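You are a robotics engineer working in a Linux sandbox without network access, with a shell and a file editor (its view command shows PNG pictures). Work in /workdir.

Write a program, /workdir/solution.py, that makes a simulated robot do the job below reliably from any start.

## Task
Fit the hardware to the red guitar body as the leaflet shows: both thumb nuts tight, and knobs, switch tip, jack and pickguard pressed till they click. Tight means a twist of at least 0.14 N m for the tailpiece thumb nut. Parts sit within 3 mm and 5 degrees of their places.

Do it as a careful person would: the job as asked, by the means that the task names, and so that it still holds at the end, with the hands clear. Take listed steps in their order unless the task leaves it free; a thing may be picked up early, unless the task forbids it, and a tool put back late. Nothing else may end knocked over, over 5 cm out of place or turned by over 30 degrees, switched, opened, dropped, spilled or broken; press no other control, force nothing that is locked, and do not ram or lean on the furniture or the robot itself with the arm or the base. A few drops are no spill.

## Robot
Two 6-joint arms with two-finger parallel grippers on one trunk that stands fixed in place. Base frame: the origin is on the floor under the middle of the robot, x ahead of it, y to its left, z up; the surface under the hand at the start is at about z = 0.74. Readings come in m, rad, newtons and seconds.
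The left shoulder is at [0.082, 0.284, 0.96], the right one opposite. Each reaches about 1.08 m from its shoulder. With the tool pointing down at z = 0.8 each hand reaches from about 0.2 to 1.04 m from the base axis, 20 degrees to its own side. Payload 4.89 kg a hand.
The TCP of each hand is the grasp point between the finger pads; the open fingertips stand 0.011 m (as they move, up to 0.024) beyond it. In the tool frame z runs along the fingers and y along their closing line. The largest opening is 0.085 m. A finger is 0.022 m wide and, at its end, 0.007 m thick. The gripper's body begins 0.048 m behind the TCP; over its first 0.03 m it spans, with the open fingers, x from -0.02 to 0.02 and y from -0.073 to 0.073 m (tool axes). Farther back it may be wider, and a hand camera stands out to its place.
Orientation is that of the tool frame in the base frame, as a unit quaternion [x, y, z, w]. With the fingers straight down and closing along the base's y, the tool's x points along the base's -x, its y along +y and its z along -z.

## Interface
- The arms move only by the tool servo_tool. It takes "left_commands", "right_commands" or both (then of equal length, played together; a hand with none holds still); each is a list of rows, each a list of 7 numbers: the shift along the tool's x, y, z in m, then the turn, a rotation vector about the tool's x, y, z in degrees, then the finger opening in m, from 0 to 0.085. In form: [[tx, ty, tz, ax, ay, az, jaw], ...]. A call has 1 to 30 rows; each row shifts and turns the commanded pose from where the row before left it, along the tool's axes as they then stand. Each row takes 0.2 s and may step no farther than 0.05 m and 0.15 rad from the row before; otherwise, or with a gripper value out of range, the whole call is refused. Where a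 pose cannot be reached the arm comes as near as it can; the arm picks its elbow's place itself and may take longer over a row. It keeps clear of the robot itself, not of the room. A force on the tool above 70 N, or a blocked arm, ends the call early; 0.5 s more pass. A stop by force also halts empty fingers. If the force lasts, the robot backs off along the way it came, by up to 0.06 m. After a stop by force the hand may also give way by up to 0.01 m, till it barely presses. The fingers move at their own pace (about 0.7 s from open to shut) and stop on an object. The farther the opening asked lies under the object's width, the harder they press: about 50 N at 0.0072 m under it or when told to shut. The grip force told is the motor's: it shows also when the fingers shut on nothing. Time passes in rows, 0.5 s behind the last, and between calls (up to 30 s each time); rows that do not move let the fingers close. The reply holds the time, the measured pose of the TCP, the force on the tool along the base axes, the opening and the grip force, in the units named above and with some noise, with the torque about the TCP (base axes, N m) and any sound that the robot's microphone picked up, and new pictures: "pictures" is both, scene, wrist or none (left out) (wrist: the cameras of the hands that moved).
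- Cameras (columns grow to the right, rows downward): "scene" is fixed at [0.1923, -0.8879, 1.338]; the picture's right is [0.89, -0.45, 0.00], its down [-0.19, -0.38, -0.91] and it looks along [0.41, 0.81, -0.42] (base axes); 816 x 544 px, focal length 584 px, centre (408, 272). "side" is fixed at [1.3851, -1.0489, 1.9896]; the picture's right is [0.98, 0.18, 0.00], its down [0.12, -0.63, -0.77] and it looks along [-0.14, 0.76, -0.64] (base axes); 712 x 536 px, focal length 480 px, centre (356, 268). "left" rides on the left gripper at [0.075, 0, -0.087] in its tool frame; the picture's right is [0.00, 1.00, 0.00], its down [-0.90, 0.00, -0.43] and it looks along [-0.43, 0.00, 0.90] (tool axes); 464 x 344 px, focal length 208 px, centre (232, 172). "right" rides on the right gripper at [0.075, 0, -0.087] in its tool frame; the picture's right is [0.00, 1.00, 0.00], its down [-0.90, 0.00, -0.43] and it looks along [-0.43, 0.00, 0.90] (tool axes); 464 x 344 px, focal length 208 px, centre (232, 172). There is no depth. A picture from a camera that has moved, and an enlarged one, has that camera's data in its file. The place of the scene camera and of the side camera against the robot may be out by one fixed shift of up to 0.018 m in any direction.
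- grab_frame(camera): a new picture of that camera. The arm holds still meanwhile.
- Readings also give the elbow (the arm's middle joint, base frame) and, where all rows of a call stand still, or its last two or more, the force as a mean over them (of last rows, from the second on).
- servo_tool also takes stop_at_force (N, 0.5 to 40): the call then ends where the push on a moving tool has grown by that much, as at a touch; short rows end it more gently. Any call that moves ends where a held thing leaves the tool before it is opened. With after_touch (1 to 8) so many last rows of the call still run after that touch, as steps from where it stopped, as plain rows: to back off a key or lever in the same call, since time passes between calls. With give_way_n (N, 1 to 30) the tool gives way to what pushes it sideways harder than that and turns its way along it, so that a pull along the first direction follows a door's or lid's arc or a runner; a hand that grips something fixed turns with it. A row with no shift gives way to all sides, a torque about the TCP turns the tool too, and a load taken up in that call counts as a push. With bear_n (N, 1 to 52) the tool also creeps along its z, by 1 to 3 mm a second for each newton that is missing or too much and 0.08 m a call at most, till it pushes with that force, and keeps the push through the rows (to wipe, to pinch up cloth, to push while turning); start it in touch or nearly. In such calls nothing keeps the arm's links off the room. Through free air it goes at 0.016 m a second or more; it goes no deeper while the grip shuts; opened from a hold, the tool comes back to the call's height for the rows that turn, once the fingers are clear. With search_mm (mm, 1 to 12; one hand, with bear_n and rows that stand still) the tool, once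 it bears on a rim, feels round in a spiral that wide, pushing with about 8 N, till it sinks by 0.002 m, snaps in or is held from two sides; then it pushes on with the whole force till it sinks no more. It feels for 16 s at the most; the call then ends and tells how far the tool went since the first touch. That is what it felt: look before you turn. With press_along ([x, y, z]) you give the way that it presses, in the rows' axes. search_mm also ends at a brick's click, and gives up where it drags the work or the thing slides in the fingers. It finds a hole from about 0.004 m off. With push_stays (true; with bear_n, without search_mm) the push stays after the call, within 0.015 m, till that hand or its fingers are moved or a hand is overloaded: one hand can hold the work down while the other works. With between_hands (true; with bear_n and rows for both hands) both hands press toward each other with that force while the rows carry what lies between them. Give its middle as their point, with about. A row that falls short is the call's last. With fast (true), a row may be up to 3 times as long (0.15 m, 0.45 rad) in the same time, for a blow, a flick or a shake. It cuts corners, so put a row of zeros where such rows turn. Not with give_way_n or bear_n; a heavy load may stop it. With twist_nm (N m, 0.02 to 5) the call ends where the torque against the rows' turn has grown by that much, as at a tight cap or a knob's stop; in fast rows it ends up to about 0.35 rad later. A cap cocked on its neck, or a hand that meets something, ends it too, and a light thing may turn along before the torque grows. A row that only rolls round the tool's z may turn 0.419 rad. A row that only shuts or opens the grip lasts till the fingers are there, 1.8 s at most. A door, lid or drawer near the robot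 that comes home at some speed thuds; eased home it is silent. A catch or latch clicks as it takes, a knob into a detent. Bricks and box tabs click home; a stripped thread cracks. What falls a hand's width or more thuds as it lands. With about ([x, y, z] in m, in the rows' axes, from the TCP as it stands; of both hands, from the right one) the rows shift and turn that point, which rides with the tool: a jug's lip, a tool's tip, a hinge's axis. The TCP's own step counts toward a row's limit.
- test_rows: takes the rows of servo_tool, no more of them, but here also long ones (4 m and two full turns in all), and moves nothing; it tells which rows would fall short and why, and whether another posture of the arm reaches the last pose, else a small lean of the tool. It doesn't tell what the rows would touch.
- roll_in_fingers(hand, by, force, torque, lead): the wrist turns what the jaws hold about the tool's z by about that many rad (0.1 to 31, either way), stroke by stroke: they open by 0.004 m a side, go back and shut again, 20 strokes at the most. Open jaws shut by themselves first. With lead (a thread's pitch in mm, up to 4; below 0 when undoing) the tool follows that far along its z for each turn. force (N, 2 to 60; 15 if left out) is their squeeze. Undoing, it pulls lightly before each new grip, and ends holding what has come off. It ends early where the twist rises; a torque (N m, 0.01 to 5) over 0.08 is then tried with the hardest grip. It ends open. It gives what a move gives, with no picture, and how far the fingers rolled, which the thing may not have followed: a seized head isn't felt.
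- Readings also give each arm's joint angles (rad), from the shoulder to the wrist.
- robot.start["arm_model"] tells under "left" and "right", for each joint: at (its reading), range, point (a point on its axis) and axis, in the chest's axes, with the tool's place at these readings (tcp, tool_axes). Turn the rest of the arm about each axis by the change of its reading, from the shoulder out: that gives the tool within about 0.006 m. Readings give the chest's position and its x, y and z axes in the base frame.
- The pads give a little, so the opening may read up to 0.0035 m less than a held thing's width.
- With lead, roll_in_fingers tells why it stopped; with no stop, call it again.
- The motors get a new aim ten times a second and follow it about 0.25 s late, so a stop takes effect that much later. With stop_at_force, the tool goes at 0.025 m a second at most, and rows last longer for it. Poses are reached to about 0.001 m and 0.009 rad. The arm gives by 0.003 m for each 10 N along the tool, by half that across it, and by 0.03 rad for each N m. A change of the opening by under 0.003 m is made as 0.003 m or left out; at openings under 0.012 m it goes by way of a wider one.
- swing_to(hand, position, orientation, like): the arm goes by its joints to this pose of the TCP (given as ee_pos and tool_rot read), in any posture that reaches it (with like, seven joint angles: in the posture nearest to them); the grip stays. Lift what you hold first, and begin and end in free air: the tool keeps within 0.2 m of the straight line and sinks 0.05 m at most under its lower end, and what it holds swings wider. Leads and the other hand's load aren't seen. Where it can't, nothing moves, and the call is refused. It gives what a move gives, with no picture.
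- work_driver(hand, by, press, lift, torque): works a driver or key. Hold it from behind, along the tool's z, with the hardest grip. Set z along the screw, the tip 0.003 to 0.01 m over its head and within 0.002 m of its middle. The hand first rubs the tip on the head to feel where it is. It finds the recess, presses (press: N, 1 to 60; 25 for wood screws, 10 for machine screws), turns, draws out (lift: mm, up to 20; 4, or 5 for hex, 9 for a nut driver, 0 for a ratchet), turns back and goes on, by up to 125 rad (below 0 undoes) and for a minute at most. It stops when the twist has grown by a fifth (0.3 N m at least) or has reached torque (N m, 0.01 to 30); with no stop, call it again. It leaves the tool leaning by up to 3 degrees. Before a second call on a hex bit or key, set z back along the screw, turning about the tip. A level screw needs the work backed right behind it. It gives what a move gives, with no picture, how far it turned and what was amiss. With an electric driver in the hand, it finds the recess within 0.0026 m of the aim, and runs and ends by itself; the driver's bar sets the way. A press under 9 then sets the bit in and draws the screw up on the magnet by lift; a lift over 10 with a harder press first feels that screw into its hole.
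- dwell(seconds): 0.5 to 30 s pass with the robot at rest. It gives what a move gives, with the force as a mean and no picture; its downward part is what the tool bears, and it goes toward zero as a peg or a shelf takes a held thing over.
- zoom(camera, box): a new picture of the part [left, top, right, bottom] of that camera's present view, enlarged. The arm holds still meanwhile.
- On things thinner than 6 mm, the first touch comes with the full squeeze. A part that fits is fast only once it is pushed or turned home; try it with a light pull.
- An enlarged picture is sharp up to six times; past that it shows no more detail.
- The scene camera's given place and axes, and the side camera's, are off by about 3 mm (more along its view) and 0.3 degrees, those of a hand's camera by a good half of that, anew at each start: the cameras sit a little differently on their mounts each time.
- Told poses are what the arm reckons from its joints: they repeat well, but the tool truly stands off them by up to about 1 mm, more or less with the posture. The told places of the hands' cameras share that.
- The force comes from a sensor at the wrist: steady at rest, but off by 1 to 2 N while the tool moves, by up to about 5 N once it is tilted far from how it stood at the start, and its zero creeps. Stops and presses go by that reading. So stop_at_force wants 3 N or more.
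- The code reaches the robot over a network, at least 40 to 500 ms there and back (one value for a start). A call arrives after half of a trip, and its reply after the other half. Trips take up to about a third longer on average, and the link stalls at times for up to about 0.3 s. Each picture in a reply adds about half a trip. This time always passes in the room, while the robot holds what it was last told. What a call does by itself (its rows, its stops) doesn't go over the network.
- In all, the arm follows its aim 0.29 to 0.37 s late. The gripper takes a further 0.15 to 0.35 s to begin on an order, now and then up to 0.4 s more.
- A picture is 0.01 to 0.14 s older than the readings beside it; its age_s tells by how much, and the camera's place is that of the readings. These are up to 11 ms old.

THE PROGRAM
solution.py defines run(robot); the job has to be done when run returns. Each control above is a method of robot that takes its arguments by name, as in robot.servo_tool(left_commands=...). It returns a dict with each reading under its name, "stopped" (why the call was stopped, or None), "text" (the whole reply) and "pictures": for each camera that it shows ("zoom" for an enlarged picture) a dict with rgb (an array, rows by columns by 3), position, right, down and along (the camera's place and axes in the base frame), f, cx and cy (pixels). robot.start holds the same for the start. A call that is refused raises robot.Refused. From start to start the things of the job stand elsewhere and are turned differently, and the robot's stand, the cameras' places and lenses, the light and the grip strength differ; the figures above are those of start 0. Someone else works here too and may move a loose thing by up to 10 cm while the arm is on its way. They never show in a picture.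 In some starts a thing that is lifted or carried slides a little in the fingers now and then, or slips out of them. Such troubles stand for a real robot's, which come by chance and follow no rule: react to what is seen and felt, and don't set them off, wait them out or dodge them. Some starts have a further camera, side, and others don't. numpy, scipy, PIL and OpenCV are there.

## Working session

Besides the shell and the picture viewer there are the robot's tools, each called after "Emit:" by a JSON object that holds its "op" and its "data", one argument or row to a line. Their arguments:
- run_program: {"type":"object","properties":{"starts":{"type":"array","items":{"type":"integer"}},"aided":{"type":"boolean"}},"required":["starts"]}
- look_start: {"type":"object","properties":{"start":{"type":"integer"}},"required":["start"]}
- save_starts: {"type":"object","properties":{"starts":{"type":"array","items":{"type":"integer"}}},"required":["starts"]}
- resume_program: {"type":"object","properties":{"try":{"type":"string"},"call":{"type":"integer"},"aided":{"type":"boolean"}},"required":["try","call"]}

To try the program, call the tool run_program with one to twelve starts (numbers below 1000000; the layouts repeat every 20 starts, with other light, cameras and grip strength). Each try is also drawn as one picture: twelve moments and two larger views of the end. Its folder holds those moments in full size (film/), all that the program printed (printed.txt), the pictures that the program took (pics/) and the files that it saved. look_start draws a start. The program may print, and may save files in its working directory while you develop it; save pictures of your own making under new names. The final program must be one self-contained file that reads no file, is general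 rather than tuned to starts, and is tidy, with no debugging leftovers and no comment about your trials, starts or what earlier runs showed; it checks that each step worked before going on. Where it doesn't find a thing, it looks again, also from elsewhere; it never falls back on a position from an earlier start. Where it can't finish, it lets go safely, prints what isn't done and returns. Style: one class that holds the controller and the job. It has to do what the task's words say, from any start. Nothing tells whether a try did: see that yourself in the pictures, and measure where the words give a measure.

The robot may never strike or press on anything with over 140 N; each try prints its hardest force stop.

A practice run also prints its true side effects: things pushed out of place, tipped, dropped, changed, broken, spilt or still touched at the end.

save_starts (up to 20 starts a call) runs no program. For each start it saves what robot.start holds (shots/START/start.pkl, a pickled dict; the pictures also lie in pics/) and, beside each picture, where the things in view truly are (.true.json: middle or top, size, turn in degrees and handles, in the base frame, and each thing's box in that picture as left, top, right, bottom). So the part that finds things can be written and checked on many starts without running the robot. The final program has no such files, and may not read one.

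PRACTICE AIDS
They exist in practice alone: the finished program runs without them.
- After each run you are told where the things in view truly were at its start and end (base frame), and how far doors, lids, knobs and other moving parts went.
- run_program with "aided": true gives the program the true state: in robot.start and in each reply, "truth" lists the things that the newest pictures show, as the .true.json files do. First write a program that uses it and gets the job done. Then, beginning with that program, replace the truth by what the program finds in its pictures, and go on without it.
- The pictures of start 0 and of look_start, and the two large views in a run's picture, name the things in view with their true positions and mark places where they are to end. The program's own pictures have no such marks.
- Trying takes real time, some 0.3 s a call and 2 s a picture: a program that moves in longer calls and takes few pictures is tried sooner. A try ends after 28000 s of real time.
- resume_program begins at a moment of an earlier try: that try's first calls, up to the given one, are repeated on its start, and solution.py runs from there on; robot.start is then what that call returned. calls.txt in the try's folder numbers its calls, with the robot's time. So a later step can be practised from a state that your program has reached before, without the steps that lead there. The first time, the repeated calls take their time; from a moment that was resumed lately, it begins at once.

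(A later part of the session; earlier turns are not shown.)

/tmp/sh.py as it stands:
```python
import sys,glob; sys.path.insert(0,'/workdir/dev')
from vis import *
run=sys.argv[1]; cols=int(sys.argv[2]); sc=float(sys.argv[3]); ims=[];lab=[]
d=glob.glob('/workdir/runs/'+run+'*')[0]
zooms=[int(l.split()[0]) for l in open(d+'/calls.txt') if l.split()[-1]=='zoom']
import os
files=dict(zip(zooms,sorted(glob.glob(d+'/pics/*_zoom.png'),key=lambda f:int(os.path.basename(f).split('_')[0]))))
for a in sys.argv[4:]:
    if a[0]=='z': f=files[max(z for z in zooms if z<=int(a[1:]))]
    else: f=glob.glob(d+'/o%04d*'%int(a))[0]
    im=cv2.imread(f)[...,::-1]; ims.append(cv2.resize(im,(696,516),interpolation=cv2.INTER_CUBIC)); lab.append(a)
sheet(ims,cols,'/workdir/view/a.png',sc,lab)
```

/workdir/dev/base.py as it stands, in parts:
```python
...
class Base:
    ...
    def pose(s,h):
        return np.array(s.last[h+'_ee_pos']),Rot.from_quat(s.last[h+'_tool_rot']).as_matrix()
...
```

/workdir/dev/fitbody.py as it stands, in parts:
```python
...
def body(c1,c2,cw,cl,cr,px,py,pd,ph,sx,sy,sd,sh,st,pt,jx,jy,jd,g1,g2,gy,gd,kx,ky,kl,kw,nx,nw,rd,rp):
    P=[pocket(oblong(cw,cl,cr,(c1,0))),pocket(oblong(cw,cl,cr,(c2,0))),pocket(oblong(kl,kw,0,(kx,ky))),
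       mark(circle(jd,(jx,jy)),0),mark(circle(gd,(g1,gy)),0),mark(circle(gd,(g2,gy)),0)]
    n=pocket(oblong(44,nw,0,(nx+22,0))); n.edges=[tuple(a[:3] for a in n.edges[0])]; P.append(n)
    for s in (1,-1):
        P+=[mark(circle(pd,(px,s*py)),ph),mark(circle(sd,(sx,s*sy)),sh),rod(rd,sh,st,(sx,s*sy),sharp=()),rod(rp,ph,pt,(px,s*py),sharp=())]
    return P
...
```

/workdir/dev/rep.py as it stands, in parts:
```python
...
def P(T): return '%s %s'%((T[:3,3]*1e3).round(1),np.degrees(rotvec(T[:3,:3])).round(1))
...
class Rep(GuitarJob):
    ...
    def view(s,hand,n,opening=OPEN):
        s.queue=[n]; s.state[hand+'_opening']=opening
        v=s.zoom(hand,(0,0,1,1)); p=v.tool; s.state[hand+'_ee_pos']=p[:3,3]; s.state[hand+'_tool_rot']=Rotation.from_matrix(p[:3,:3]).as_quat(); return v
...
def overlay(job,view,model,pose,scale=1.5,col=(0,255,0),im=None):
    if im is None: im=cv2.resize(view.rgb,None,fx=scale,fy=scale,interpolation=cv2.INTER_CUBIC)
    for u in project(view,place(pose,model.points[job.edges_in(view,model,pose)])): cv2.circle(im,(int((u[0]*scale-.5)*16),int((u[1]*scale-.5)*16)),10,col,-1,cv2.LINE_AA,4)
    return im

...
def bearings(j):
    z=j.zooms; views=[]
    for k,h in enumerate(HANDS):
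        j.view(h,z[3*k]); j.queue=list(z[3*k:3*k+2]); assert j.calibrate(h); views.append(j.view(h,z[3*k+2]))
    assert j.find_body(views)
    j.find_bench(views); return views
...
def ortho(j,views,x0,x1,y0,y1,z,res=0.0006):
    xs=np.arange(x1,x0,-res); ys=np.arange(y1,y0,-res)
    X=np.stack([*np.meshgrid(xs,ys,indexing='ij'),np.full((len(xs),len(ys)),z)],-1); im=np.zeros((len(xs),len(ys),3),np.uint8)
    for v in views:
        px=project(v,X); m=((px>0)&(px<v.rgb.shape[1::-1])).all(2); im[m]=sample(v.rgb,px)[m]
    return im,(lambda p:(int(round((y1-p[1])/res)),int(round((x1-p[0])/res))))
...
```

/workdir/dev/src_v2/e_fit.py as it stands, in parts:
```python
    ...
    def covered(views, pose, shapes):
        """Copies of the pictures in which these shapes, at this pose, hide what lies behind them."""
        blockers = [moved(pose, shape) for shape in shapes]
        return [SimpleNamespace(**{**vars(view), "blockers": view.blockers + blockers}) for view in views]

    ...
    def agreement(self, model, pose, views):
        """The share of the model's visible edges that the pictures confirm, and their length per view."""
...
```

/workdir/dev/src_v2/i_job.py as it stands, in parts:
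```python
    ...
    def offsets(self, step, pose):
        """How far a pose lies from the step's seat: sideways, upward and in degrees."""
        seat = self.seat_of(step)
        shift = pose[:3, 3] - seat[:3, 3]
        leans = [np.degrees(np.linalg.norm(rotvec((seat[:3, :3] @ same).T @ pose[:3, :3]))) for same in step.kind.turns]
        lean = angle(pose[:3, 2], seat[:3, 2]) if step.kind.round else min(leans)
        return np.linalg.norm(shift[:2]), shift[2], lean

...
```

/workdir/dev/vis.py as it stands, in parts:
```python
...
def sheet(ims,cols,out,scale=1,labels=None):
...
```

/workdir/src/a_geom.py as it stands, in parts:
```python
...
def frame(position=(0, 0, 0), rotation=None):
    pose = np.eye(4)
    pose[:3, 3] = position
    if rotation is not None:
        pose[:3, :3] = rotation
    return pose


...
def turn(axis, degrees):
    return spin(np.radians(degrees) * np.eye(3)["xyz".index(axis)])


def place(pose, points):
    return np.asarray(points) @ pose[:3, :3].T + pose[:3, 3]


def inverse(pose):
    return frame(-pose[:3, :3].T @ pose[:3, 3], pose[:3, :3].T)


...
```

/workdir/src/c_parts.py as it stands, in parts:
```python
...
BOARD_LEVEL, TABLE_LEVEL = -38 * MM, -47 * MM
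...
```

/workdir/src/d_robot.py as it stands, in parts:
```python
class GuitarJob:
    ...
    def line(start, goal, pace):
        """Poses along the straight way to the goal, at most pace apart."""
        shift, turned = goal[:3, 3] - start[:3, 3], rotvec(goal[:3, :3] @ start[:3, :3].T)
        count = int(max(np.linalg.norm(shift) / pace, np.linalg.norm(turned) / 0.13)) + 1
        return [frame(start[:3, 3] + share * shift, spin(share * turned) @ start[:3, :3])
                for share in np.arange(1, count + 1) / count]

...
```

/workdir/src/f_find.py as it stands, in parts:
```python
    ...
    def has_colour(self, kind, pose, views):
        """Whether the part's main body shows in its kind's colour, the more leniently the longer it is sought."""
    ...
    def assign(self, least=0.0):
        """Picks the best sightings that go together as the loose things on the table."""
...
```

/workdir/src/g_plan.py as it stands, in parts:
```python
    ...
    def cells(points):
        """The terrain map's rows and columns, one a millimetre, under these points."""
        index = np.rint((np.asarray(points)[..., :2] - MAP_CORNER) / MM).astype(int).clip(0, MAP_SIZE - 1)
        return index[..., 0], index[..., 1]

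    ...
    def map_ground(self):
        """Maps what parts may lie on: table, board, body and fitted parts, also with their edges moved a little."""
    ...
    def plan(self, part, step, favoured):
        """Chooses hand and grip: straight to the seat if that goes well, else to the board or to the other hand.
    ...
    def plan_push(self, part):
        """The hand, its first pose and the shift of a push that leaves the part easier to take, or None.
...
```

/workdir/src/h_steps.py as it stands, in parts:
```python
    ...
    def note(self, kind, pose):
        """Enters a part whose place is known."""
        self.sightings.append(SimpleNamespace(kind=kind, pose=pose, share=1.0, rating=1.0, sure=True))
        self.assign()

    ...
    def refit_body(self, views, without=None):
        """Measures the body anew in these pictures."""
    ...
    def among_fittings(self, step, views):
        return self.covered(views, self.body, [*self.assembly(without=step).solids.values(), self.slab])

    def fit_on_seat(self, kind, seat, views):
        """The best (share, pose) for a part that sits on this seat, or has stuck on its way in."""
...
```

View /workdir/runs/042_start434/film.png

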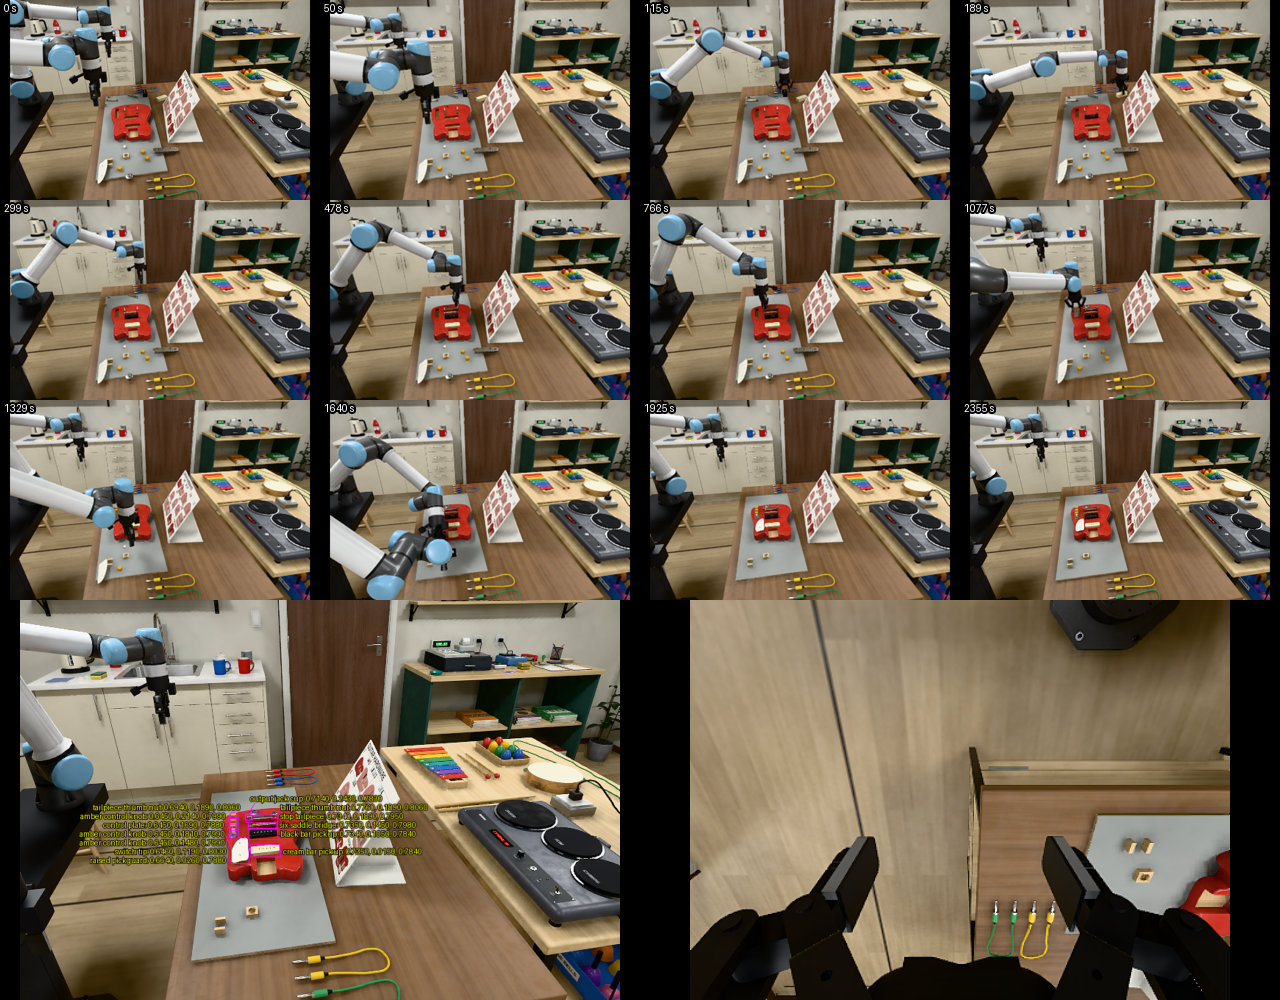

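```bash
cd /workdir && python3 - <<'EOF'
import itertools
L=[l.split() for l in open('runs/042_start434/calls.txt')]
s=''
for k,g in itertools.groupby(L,key=lambda l:l[-1]):
    g=list(g)
    if int(g[0][0])>760 and int(g[0][0])<1010: s+='%s:%s%d '%(g[0][0],k[0].upper() if k!='zoom' else 'z',len(g))
print(s)
EOF
tail -30 runs/042_start427/calls.txt | tr '\n' ';'
```

```text
761:z1 762:S1 763:z1 764:S1 765:z1 766:S1 767:z1 768:S1 769:z1 770:S1 771:z1 772:S2 774:z1 775:S11 786:z1 787:S5 792:z3 795:S10 805:z2 807:S1 808:z2 810:S1 811:z2 813:S1 814:z1 815:S1 816:z1 817:S1 818:z1 819:S2 821:z1 822:S17 839:z1 840:S4 844:z1 845:S4 849:z1 850:S14 864:z1 865:S5 870:z3 873:S16 889:z2 891:S1 892:z2 894:S1 895:z2 897:S12 909:z2 911:S1 912:z2 914:S1 915:z2 917:S1 918:z1 919:S1 920:z1 921:S1 922:z1 923:S1 924:z1 925:S1 926:z1 927:S1 928:z1 929:S1 930:z2 932:S1 933:z2 935:S1 936:z2 938:S1 939:z6 945:S1 946:z6 952:S1 953:z6 959:S1 960:z6 966:S1 967:z6 973:S1 974:z6 980:S2 982:z6 988:S1 989:z6 995:S1 996:z6 1002:S1 1003:z6 1009:S1 
774 1705.9 s servo_tool;775 1708.9 s servo_tool;776 1711.2 s servo_tool;777 1713.3 s servo_tool;778 1714.8 s servo_tool;779 1716.4 s servo_tool;780 1718.4 s servo_tool;781 1720.5 s servo_tool;782 1720.8 s zoom;783 1721.2 s zoom;784 1723.4 s servo_tool;785 1723.6 s zoom;786 1724.0 s zoom;787 1726.2 s servo_tool;788 1726.4 s zoom;789 1726.9 s zoom;790 1732.0 s servo_tool;791 1732.3 s zoom;792 1734.6 s servo_tool;793 1734.9 s zoom;794 1737.2 s servo_tool;795 1737.5 s zoom;796 1746.3 s servo_tool;797 1750.9 s servo_tool;798 1751.2 s zoom;799 1753.5 s servo_tool;800 1753.8 s zoom;801 1756.1 s servo_tool;802 1756.4 s zoom;803 1775.6 s servo_tool;
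```

```bash
cd /workdir && python3 /tmp/sh.py 042_start434 3 0.6 z918 z920 z922 z924 z926 z928 z931 z934 z937 && cp view/a.png view/b.png && python3 /tmp/sh.py 042_start427 3 0.6 z791 z793 z795 z798 z800 z802
```

```text
(no output)
```

View /workdir/view/b.png

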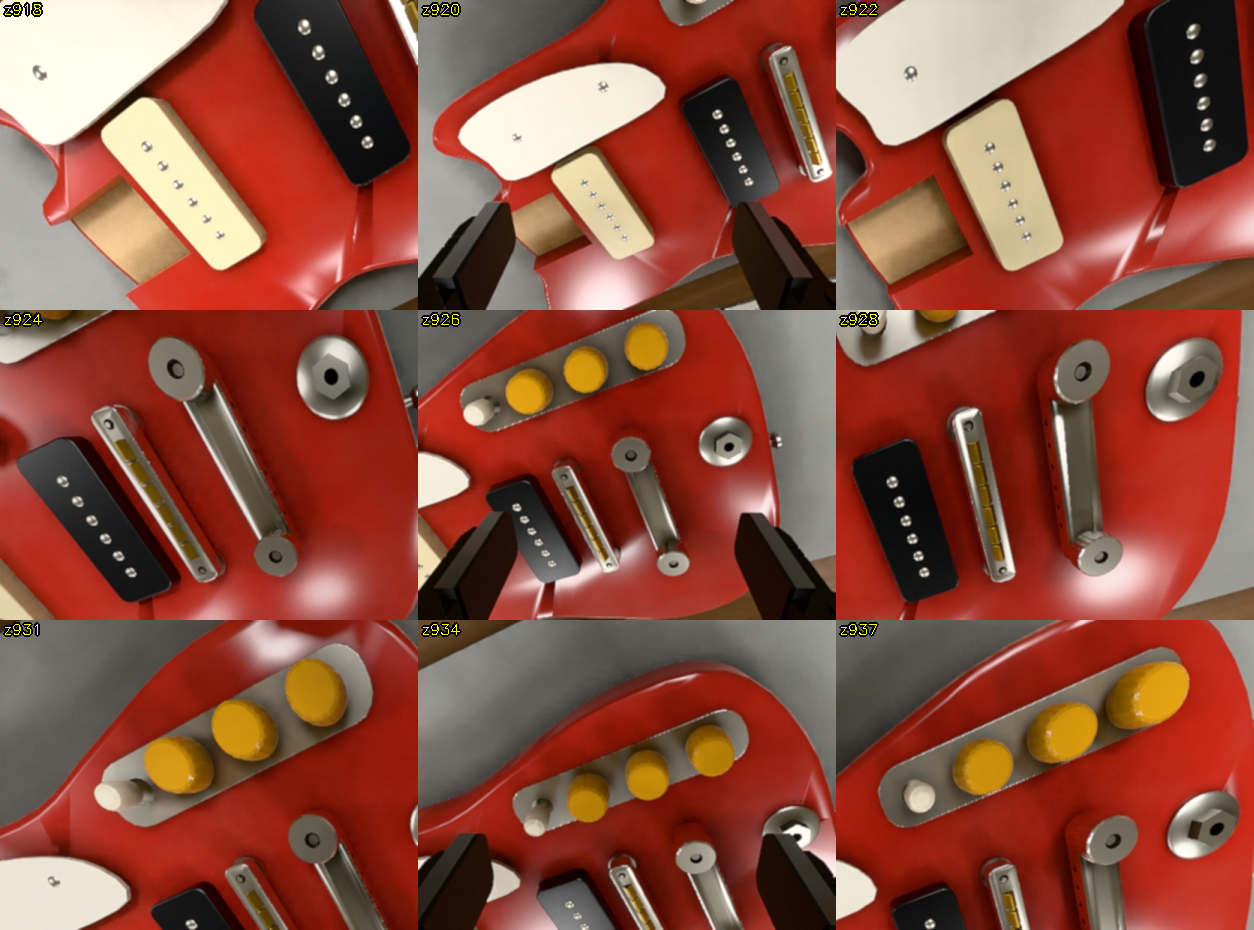

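View /workdir/view/a.png

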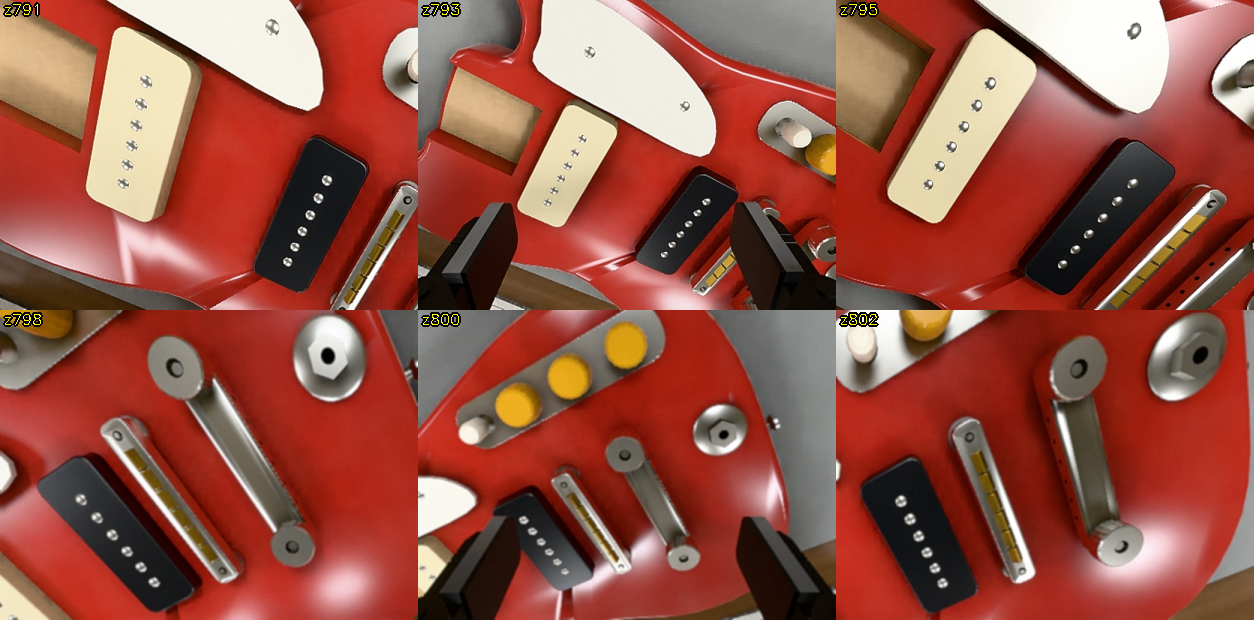

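```bash
cd /workdir && cat > dev/t_434.py <<'EOF'
exec(open('/workdir/dev/rep.py').read())
j=Rep('042_start434'); bearings(j)
for s in j.steps: s.fitted=s.seat.copy(); s.fast=True
j.map_ground()
plate=j.steps[7]
views=[j.view('left',n) for n in (924,926,928)]
j.refit_body(views); print('body',P(j.body))
for s in j.steps:
    if (s.seat[0,3]+.012)<0:
        vs=j.among_fittings(s,views); sh,pose=j.fit_on_seat(s.kind,j.body@s.fitted,vs)
        print(s.kind.name,'%.2f'%sh,np.array(j.offsets(s,inverse(j.body)@pose))*[1e3,1e3,1],'len %.0f of %.0f'%(j.agreement(s.kind.model,pose,vs)[1]*1e3,s.kind.edge_length*1e3), 'colour',j.has_colour(s.kind,pose,vs))
        if s is plate: ims=[overlay(j,v,s.kind.model,pose) for v in vs]
V=[j.view('left',n) for n in (930,931,933,934,936,937)]
plate.placed,plate.fitted=plate.fitted,None
j.refit_body(j.covered(V[::2],j.body@plate.placed,plate.kind.model.solids.values()),without=plate)
vs=j.among_fittings(plate,V[1::2]); sh,pose=j.fit_on_seat(plate.kind,j.body@plate.placed,vs)
print('exam %.2f'%sh,np.array(j.offsets(plate,inverse(j.body)@pose))*[1e3,1e3,1],j.has_colour(plate.kind,pose,vs))
ims+=[overlay(j,v,plate.kind.model,pose) for v in vs]
sheet(ims,3,'/workdir/view/a.png',0.6)
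EOF
OMP_NUM_THREADS=1 python3 dev/t_434.py; grep -h REVIEW runs/*/log.txt | awk '{$1="";$2="";print}' | sed 's/REVIEW//' | python3 -c "
import sys,re,collections,numpy as np
d=collections.defaultdict(list)
for l in sys.stdin:
    m=re.match(r'\s*([a-z ]+) ([\d.]+) \[(.*)\](.*)',l)
    d[m[1]].append([float(m[2]),*map(float,m[3].split()),'REOP' in m[4]])
for k,v in d.items():
    v=np.array(v); print(k,len(v),'min share %.2f'%v[:,0].min(),'max aside %.1f above %.1f..%.1f lean %.1f'%(v[:,1].max(),v[:,2].min(),v[:,2].max(),v[:,3].max()),'reopened',int(v[:,4].sum()))
"
```

```text
body [734.4 101.1 787. ] [  0.    0.1 -90. ]
bridge 0.64 [0.1 0.7 0.3] len 428 of 505 colour True
tailpiece 0.59 [0.4 0.1 0.1] len 230 of 429 colour True
thumb nut 0.67 [ 0.2 -0.5  0.3] len 172 of 198 colour True
thumb nut 0.61 [ 0.2 -0.4  0.2] len 192 of 198 colour True
jack 0.73 [0.1 0.4 0.1] len 229 of 235 colour True
control plate 0.81 [0.4 2.  0.3] len 160 of 599 colour False
knob 0.51 [ 0.3 -0.3  0. ] len 41 of 148 colour True
knob 0.59 [0.3 3.4 1.3] len 40 of 148 colour True
knob 0.66 [0.3 0.8 0.2] len 61 of 148 colour True
switch tip 0.65 [0.4 0.8 0. ] len 32 of 77 colour True
exam 0.84 [0.2 0.1 0.9] FalseTraceback (most recent call last):
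  File "<string>", line 6, in <module>
    d[m[1]].append([float(m[2]),*map(float,m[3].split()),'REOP' in m[4]])
      ~^^^
TypeError: 'NoneType' object is not subscriptable
```

View /workdir/view/a.png

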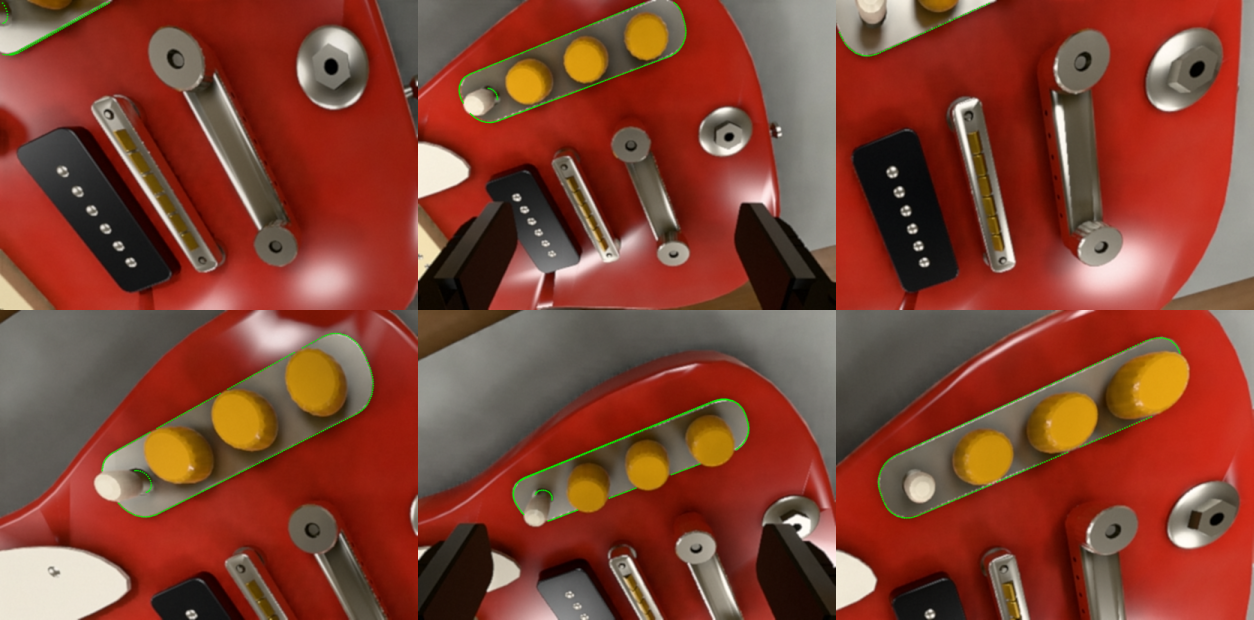

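```bash
cd /workdir && echo "EXAM NONE:"; grep -H "EXAM.*NONE" runs/*/log.txt | cut -c1-140; echo; echo "REOPENED:"; grep -H "REOPENED" runs/*/log.txt | cut -c1-140; echo; grep -H "PUSH" runs/*/log.txt | cut -c1-140 | tail -30; cat > dev/t_edge.py <<'EOF'
exec(open('/workdir/dev/rep.py').read())
ims=[]
for run in ('042_start440','042_start434','041_start443'):
    j=Rep(run); views=bearings(j); b=j.bench[:3,3]
    im,px=ortho(j,views,b[0]-.35,b[0]+.5,b[1]-.85,b[1]+.85,0.74,0.002)
    im=np.ascontiguousarray(im)
    for d in (-.20,-.22,-.24,-.26): cv2.line(im,px((b[0]+d,b[1]+.2)),px((b[0]+d,b[1]+.1)),(0,255,0),1)
    for d in (-.7,-.6,-.5,.5,.6,.7): cv2.line(im,px((b[0]-.15,b[1]+d)),px((b[0]-.1,b[1]+d)),(0,255,0),1)
    ims.append(im[:420,:840]); print(run,P(j.bench))
cv2.imwrite('/workdir/view/a.png',np.vstack(ims)[...,::-1])
EOF
OMP_NUM_THREADS=1 python3 dev/t_edge.py
```

```text
EXAM NONE:
runs/011_start109/log.txt:[688 1399s] EXAM switch tip NONE share 0.32 aside 0.6 above 1.5 lean 1.9 clicked | truth d [0.7 0.1 1.9] tilt 2
runs/011_start112/log.txt:[769 1610s] EXAM control plate NONE share 0.26 aside 0.2 above 1.7 lean 6.9  | truth d [-1.   3.1 -8.8] tilt 1
runs/013_start123/log.txt:[110 192s] EXAM cream pickup NONE share 0.41 aside 0.8 above -0.6 lean 0.9  | truth d [2.7 0.4 1.9] tilt 0
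runs/013_start123/log.txt:[251 406s] EXAM cream pickup NONE share 0.35 aside 0.3 above -1.2 lean 1.3  | truth d [3.7 0.3 1.3] tilt 0
runs/013_start123/log.txt:[379 579s] EXAM cream pickup NONE share 0.35 aside 0.3 above -1.2 lean 0.9  | truth d [3.6 0.2 1.3] tilt 0
runs/014_start151/log.txt:[318 556s] EXAM tailpiece NONE share 0.14 aside 0.1 above 8.1 lean 0.8  | truth d [189.1 -88.6  52.3] tilt 14
runs/014_start151/log.txt:[495 826s] EXAM tailpiece NONE share 0.14 aside 0.3 above 8.9 lean 1.8  | truth d [189.1 -89.   53. ] tilt 14
runs/018_start169/log.txt:[709 1493s] EXAM switch tip NONE share 0.36 aside 2.4 above 6.3 lean 3.6  | truth d [-0.3  0.8  1.6] tilt 31
runs/018_start169/log.txt:[835 1648s] EXAM switch tip NONE share 0.35 aside 2.1 above 6.8 lean 0.5  | truth d [-2.1  2.1  1.1] tilt 31
runs/018_start169/log.txt:[960 1802s] EXAM switch tip NONE share 0.35 aside 2.1 above 6.9 lean 1.7  | truth d [-2.1  2.   1.1] tilt 31
runs/018_start169/log.txt:[1143 2023s] EXAM switch tip NONE share 0.36 aside 2.2 above 6.6 lean 1.8  | truth d [-2.   2.1  0.7] tilt 31
runs/018_start169/log.txt:[1268 2181s] EXAM switch tip NONE share 0.35 aside 2.1 above 6.8 lean 0.7  | truth d [-2.1  2.1  0.7] tilt 31
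runs/018_start169/log.txt:[1451 2405s] EXAM switch tip NONE share 0.36 aside 2.2 above 7.0 lean 1.4  | truth d [-2.1  2.1  1.3] tilt 31
runs/018_start169/log.txt:[1576 2560s] EXAM switch tip NONE share 0.36 aside 2.1 above 6.7 lean 1.1  | truth d [-2.2  2.   0.9] tilt 31
runs/023_start202/log.txt:[377 662s] EXAM thumb nut NONE share 0.25 aside 0.6 above -3.5 lean 0.6  | truth d [-81.2   0.9  -2.3] tilt 0
runs/023_start208/log.txt:[178 268s] EXAM cream pickup NONE share 0.27 aside 3.4 above 2.2 lean 38.3  | truth d [ -48.8 -337.9   26.2] tilt 
runs/023_start208/log.txt:[315 458s] EXAM cream pickup NONE share 0.34 aside 0.5 above -7.7 lean 5.1  | truth d [ -48.9 -341.1   16.4] tilt 
runs/023_start208/log.txt:[504 721s] EXAM cream pickup NONE share 0.33 aside 0.4 above -7.5 lean 4.5  | truth d [ -48.8 -341.2   16.4] tilt 
runs/023_start208/log.txt:[665 950s] EXAM cream pickup NONE share 0.33 aside 0.5 above -7.6 lean 4.8  | truth d [ -48.9 -341.1   16.3] tilt 
runs/023_start208/log.txt:[854 1213s] EXAM cream pickup NONE share 0.34 aside 0.5 above -7.5 lean 5.1  | truth d [ -48.9 -341.1   16.3] tilt
runs/023_start208/log.txt:[999 1422s] EXAM cream pickup NONE share 0.34 aside 0.6 above -7.6 lean 5.6  | truth d [ -48.7 -341.1   16.4] tilt
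runs/023_start218/log.txt:[780 1842s] EXAM control plate NONE share 0.42 aside 4.0 above -1.4 lean 3.7  | truth d [-297.5  345.1   33.8] til
runs/023_start218/log.txt:[929 2049s] EXAM control plate NONE share 0.43 aside 3.9 above -2.8 lean 4.6  | truth d [-297.3  345.4   32.3] til
runs/023_start218/log.txt:[1126 2346s] EXAM control plate NONE share 0.43 aside 3.9 above -1.2 lean 3.6  | truth d [-289.5  345.4   33.7] ti
runs/023_start218/log.txt:[1263 2533s] EXAM control plate NONE share 0.42 aside 3.9 above -2.6 lean 4.5  | truth d [-297.4  344.4   32.6] ti
runs/023_start218/log.txt:[1514 2887s] EXAM control plate NONE share 0.40 aside 3.9 above -2.0 lean 3.1  | truth d [-297.3  344.6   33. ] ti
runs/023_start218/log.txt:[1645 3065s] EXAM control plate NONE share 0.45 aside 3.9 above -1.5 lean 5.0  | truth d [-289.6  345.5   33.6] ti
runs/028_start227/log.txt:[624 1056s] EXAM thumb nut NONE share 0.27 aside 1.9 above 6.8 lean 31.6  | truth d [10.9 10.  18.4] tilt 90
runs/028_start227/log.txt:[733 1176s] EXAM thumb nut NONE share 0.27 aside 0.9 above 6.9 lean 17.9  | truth d [10.  11.3 18.5] tilt 90
runs/039_start223/log.txt:[317 539s] EXAM bridge NONE share 0.44 aside 0.1 above 4.7 lean 0.4  
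runs/039_start441/log.txt:[239 296s] EXAM black pickup NONE share 0.24 aside 0.9 above 14.2 lean 3.7  

REOPENED:
runs/014_start145/log.txt:[895 1656s] REVIEW cream pickup 0.37 REOPENED
runs/018_start166/log.txt:[780 1770s] REVIEW tailpiece 0.54 [0.3 1.4 9. ] REOPENED
runs/028_start229/log.txt:[881 1598s] REVIEW control plate 0.80 [ 0.4  3.5 10.1] REOPENED
runs/028_start232/log.txt:[994 1862s] REVIEW tailpiece 0.49 [ 0.3 -0.1  0.6] REOPENED
runs/028_start232/log.txt:[994 1862s] REVIEW control plate 0.76 [0.4 2.3 1.9] REOPENED
runs/028_start232/log.txt:[994 1862s] REVIEW knob 0.49 [ 0.7 -3.6  2.5] REOPENED
runs/028_start232/log.txt:[994 1862s] REVIEW knob 0.57 [ 0.1 -1.9 32. ] REOPENED
runs/028_start232/log.txt:[1044 1948s] REVIEW knob 0.48 [ 0.5 -0.5  6.4] REOPENED

runs/018_start172/log.txt:[947 1948s] PUSH right lean 0 [ 711.6 -421.2  769.7] [40.  0.  0.]
runs/018_start172/log.txt:[959 1974s] PUSH right lean 0 [ 792.4 -421.4  769.9] [-40.   0.   0.]
runs/018_start172/log.txt:[971 1999s] PUSH right lean 0 [ 712.6 -421.1  769.7] [40.  0.  0.]
runs/018_start172/log.txt:[983 2026s] PUSH right lean 0 [ 792.5 -421.3  770.2] [-40.   0.   0.]
runs/018_start172/log.txt:[995 2050s] PUSH right lean 0 [ 711.4 -421.1  769.5] [40.  0.  0.]
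runs/018_start172/log.txt:[1007 2077s] PUSH right lean 0 [ 792.4 -420.9  769.6] [-40.   0.   0.]
runs/018_start172/log.txt:[1019 2102s] PUSH right lean 0 [ 711.9 -420.9  769.7] [40.  0.  0.]
runs/018_start172/log.txt:[1031 2129s] PUSH right lean 0 [ 791.5 -421.2  769.9] [-40.   0.   0.]
runs/018_start172/log.txt:[1043 2153s] PUSH right lean 0 [ 710.4 -421.2  769.7] [40.  0.  0.]
runs/018_start172/log.txt:[1055 2180s] PUSH right lean 0 [ 790.4 -421.5  770. ] [-40.   0.   0.]
runs/018_start172/log.txt:[1067 2205s] PUSH right lean 0 [ 709.3 -421.4  770.3] [40.  0.  0.]
runs/018_start172/log.txt:[1079 2232s] PUSH right lean 0 [ 790.4 -421.3  769.8] [-40.   0.   0.]
runs/018_start172/log.txt:[1091 2257s] PUSH right lean 0 [ 709.6 -421.3  769.9] [40.  0.  0.]
runs/018_start172/log.txt:[1103 2283s] PUSH right lean 0 [ 790.4 -421.   769.8] [-40.   0.   0.]
runs/018_start172/log.txt:[1115 2308s] PUSH right lean 0 [ 709.3 -420.8  770.1] [40.  0.  0.]
runs/018_start172/log.txt:[1127 2335s] PUSH right lean 0 [ 790.  -421.1  769.8] [-40.   0.   0.]
runs/018_start172/log.txt:[1139 2360s] PUSH right lean 0 [ 709.9 -420.9  769.4] [40.  0.  0.]
runs/018_start172/log.txt:[1151 2387s] PUSH right lean 0 [ 790.3 -421.   769.7] [-40.   0.   0.]
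runs/018_start172/log.txt:[1163 2412s] PUSH right lean 0 [ 710.  -420.7  769.6] [40.  0.  0.]
runs/018_start172/log.txt:[1175 2438s] PUSH right lean 0 [ 791.  -420.   769.7] [-40.   0.   0.]
runs/018_start172/log.txt:[1187 2462s] PUSH right lean 0 [ 709.2 -419.8  769.8] [40.  0.  0.]
runs/018_start172/log.txt:[1199 2488s] PUSH right lean 0 [ 789.4 -419.7  769.8] [-40.   0.   0.]
runs/018_start172/log.txt:[1211 2513s] PUSH right lean 0 [ 708.4 -419.7  769.7] [40.  0.  0.]
runs/018_start172/log.txt:[1223 2540s] PUSH right lean 0 [ 789.7 -419.7  769.8] [-40.   0.   0.]
runs/018_start172/log.txt:[1241 2577s] PUSH right lean 0 [ 707.4 -419.6  769.7] [40.  0.  0.]
runs/018_start172/log.txt:[1253 2604s] PUSH right lean 0 [ 788.4 -419.5  769.7] [-40.   0.   0.]
runs/018_start177/log.txt:[73 110s] PUSH left lean 0 [955.5 327.7 780. ] [ -6.9 -39.4   0. ]
runs/020_start189/log.txt:[117 152s] PUSH NONE
runs/023_start218/log.txt:[446 1096s] PUSH right lean 0 [ 872.5 -392.1  785.5] [ 6.9 39.4  0. ]
runs/023_start218/log.txt:[570 1418s] PUSH right lean 30 [ 961.2 -336.9  776.4] [-30.6  25.7   0. ]
042_start440 [734.5   1.5 787.3] [  0.   -0.  -90.2]
042_start434 [733.9 100.4 787.5] [  0.   -0.  -90.2]
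041_start443 [784.4   0.  788.5] [ -0.    0.  -90.1]
```

View /workdir/view/a.png

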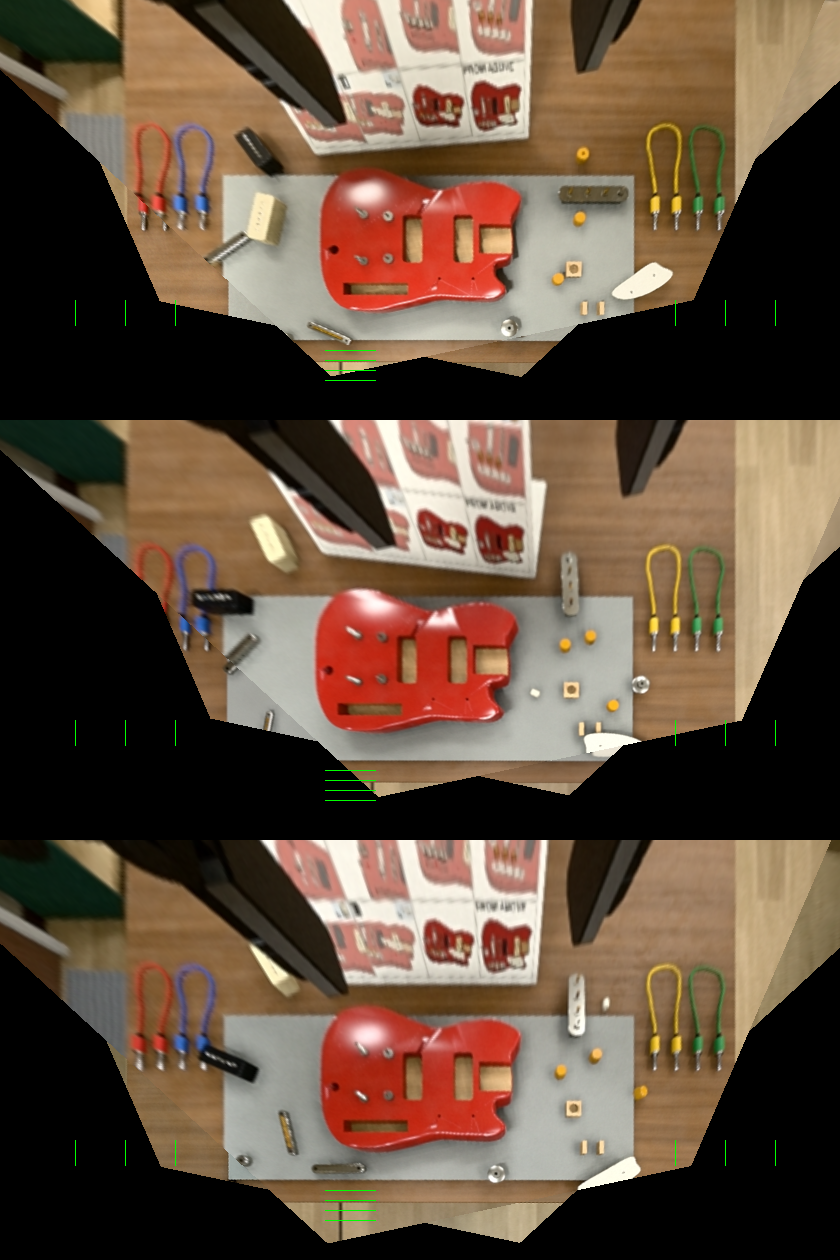

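```bash
cd /workdir && cat dev/ed.py && cp -r src /tmp/src_v3 && cat > dev/t_hem.py <<'EOF'
"""parts resting against edges: is there a grip, else a push?"""
exec(open('/workdir/dev/rep.py').read())
run=sys.argv[1]; N=int(sys.argv[2]); rng=np.random.default_rng(int(sys.argv[3]))
j=Rep(run); bearings(j); j.map_ground()
lev=j.bench[2,3]
def rest_against(kind,where):
    if kind.round: R=turn('z',rng.uniform(0,360))@turn('x',rng.choice([0,90,90,90,180]))
    else: R=turn('z',rng.uniform(0,360))@turn('x',rng.choice(kind.rolls[:3]) if kind.name not in('control plate','pickguard') else 0)
    floor=lev+(BOARD_LEVEL if where in('body','fixture') else TABLE_LEVEL)
    if where=='near': p,d=(rng.uniform(-.38,.40),-.3),(0,1)
    elif where=='far': p,d=(rng.choice([-1,1])*rng.uniform(.26,.38),.24),(0,-1)
    elif where=='side': s=rng.choice([-1,1]); p,d=(.011+s*.5,rng.uniform(-.17,.0)),(-s,0)
    elif where=='body':
        a=np.radians(rng.choice([rng.uniform(-35,30),rng.uniform(145,220)])); d=-np.array([np.cos(a),np.sin(a)]); p=-d*.25*np.array([1,1])
    else:
        a=rng.uniform(0,2*np.pi); d=-np.array([np.cos(a),np.sin(a)]); p=np.array([(.291,-.045),(.326,-.119)][rng.integers(2)])-d*.045
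    pos=place(j.bench,np.r_[p,0]); d=j.bench[:3,:3]@np.r_[d,0]
    pos[2]=floor-(kind.corners@R[2]).min()
    def hit(q):
        pts=place(frame(q,R),kind.skin); return (pts[:,2]<j.terrain.ground[j.cells(pts)]-.001).any()
    if hit(pos): return None
    for k in range(400):
        if hit(pos+d*.0005): return frame(pos,R) if abs(j.terrain.ground[j.cells(pos)]-floor)<.001 else None
        pos=pos+d*.0005
import collections
res=collections.defaultdict(lambda:np.zeros(4))
for name in sys.argv[4].split(','):
    kind=j.kinds[name]; step=next(s for s in j.steps if s.kind is kind)
    for where in ('near','far','side','body','fixture'):
        for k in range(N):
            j.sightings=[]; j.assign(); pose=rest_against(kind,where)
            if pose is None: continue
            j.note(kind,pose); part=j.loose[0]
            p=j.plan(part,step,'right'); r=res[name,where]; r[0]+=1
            if p is None:
                r[1]+=1; t=time.time(); q=j.plan_push(part); t=time.time()-t; r[3]=max(r[3],t)
                if q is None:
                    r[2]+=1; print('   STUCK',name,where,place(inverse(j.bench),pose[:3,3])*1e3,'axis',(j.bench[:3,:3].T@pose[:3,2])*100,'%.1fs'%t,flush=True)
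        print(name,where,'n, no grip, stuck, max t',res[name,where],flush=True)
EOF
(OMP_NUM_THREADS=1 timeout 560 python3 dev/t_hem.py 042_start440 14 1 "switch tip,knob" > /tmp/hem_a.txt 2>&1 &  OMP_NUM_THREADS=1 timeout 560 python3 dev/t_hem.py 041_start443 14 2 "thumb nut,jack" > /tmp/hem_b.txt 2>&1; wait); cat /tmp/hem_a.txt /tmp/hem_b.txt
```

```text
def sub(f,old,new):
    f='/workdir/src/'+f if not f.startswith(('/','dev/','src/')) else f
    s=open(f).read(); assert s.count(old)==1,(f,s.count(old),old[:60]); open(f,'w').write(s.replace(old,new))
def cut(f,a,b,new):
    f='/workdir/src/'+f if not f.startswith(('/','dev/','src/')) else f
    s=open(f).read(); assert s.count(a)==1,(f,s.count(a),a); i=s.index(a); k=s.index(b,i) if b else len(s); open(f,'w').write(s[:i]+new+s[k:])
   STUCK switch tip near [ -60.8 -188.   -41.1] axis [-88.8  46.1  -0. ] 0.0s
switch tip near n, no grip, stuck, max t [14.  1.  1.  0.]
   STUCK switch tip far [-323.4  149.   -41.1] axis [ 87.  -49.4   0. ] 0.0s
   STUCK switch tip far [291.2 148.5 -41.1] axis [ 60.4 -79.7   0. ] 0.0s
   STUCK switch tip far [321.3 148.5 -41.1] axis [ 53.8 -84.3   0. ] 0.0s
   STUCK switch tip far [283.  148.5 -41.1] axis [-40.4 -91.5   0. ] 0.0s
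   STUCK switch tip far [-269.8  150.   -41.1] axis [ 32.6 -94.5   0. ] 0.0s
   STUCK switch tip far [365.2 148.5 -41.1] axis [ 61.6 -78.7   0. ] 0.0s
   STUCK switch tip far [360.3 148.5 -41.1] axis [-60.7 -79.5   0. ] 0.0s
switch tip far n, no grip, stuck, max t [14.  7.  7.  0.]
   STUCK switch tip side [-397.5 -106.2  -41.1] axis [ 45.9 -88.8   0. ] 6.8s
switch tip side n, no grip, stuck, max t [14.   2.   1.   6.9]
   STUCK switch tip body [180.1 -35.3 -32.1] axis [-66.4  74.8  -0. ] 9.1s
   STUCK switch tip body [166.9 -43.4 -32.1] axis [28.7 95.8 -0. ] 4.6s
   STUCK switch tip body [-151.8 -115.9  -32.1] axis [ 12.1 -99.3   0. ] 3.2s
   STUCK switch tip body [195.4  71.3 -32.1] axis [-81.7  57.7  -0. ] 7.8s
   STUCK switch tip body [177.3  95.7 -32.1] axis [ 54.5 -83.8   0. ] 7.3s
   STUCK switch tip body [172.8  96.7 -30.2] axis [   0.   -0. -100.] 12.2s
switch tip body n, no grip, stuck, max t [14.   7.   6.  12.2]
   STUCK switch tip fixture [ 324.2 -107.1  -32.1] axis [ 97.4 -22.8   0. ] 2.3s
switch tip fixture n, no grip, stuck, max t [13.   1.   1.   2.3]
knob near n, no grip, stuck, max t [14.  0.  0.  0.]
knob far n, no grip, stuck, max t [14.  0.  0.  0.]
knob side n, no grip, stuck, max t [14.  0.  0.  0.]
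knob body n, no grip, stuck, max t [14.  0.  0.  0.]
knob fixture n, no grip, stuck, max t [14.  0.  0.  0.]
thumb nut near n, no grip, stuck, max t [14.  0.  0.  0.]
thumb nut far n, no grip, stuck, max t [14.  0.  0.  0.]
thumb nut side n, no grip, stuck, max t [14.  0.  0.  0.]
   STUCK thumb nut body [158.4 -52.8 -32.5] axis [   0.    0. -100.] 5.6s
   STUCK thumb nut body [-149.9 -117.5  -27.4] axis [-95.7 -29.1  -0. ] 4.8s
   STUCK thumb nut body [183.7  10.4 -27.4] axis [85.4 52.1  0. ] 8.9s
   STUCK thumb nut body [183.   23.5 -27.4] axis [-88.5  46.6   0. ] 10.3s
thumb nut body n, no grip, stuck, max t [14.   5.   4.  10.3]
   STUCK thumb nut fixture [ 326.6 -103.5  -32.5] axis [ -0.  -0. 100.] 4.4s
   STUCK thumb nut fixture [ 324.2 -136.4  -32.5] axis [ -0.  -0. 100.] 0.0s
thumb nut fixture n, no grip, stuck, max t [11.   2.   2.   4.4]
jack near n, no grip, stuck, max t [14.  0.  0.  0.]
jack far n, no grip, stuck, max t [12.  0.  0.  0.]
jack side n, no grip, stuck, max t [13.  0.  0.  0.]
jack body n, no grip, stuck, max t [14.   3.   0.  16.8]
jack fixture n, no grip, stuck, max t [14.  0.  0.  0.]
```

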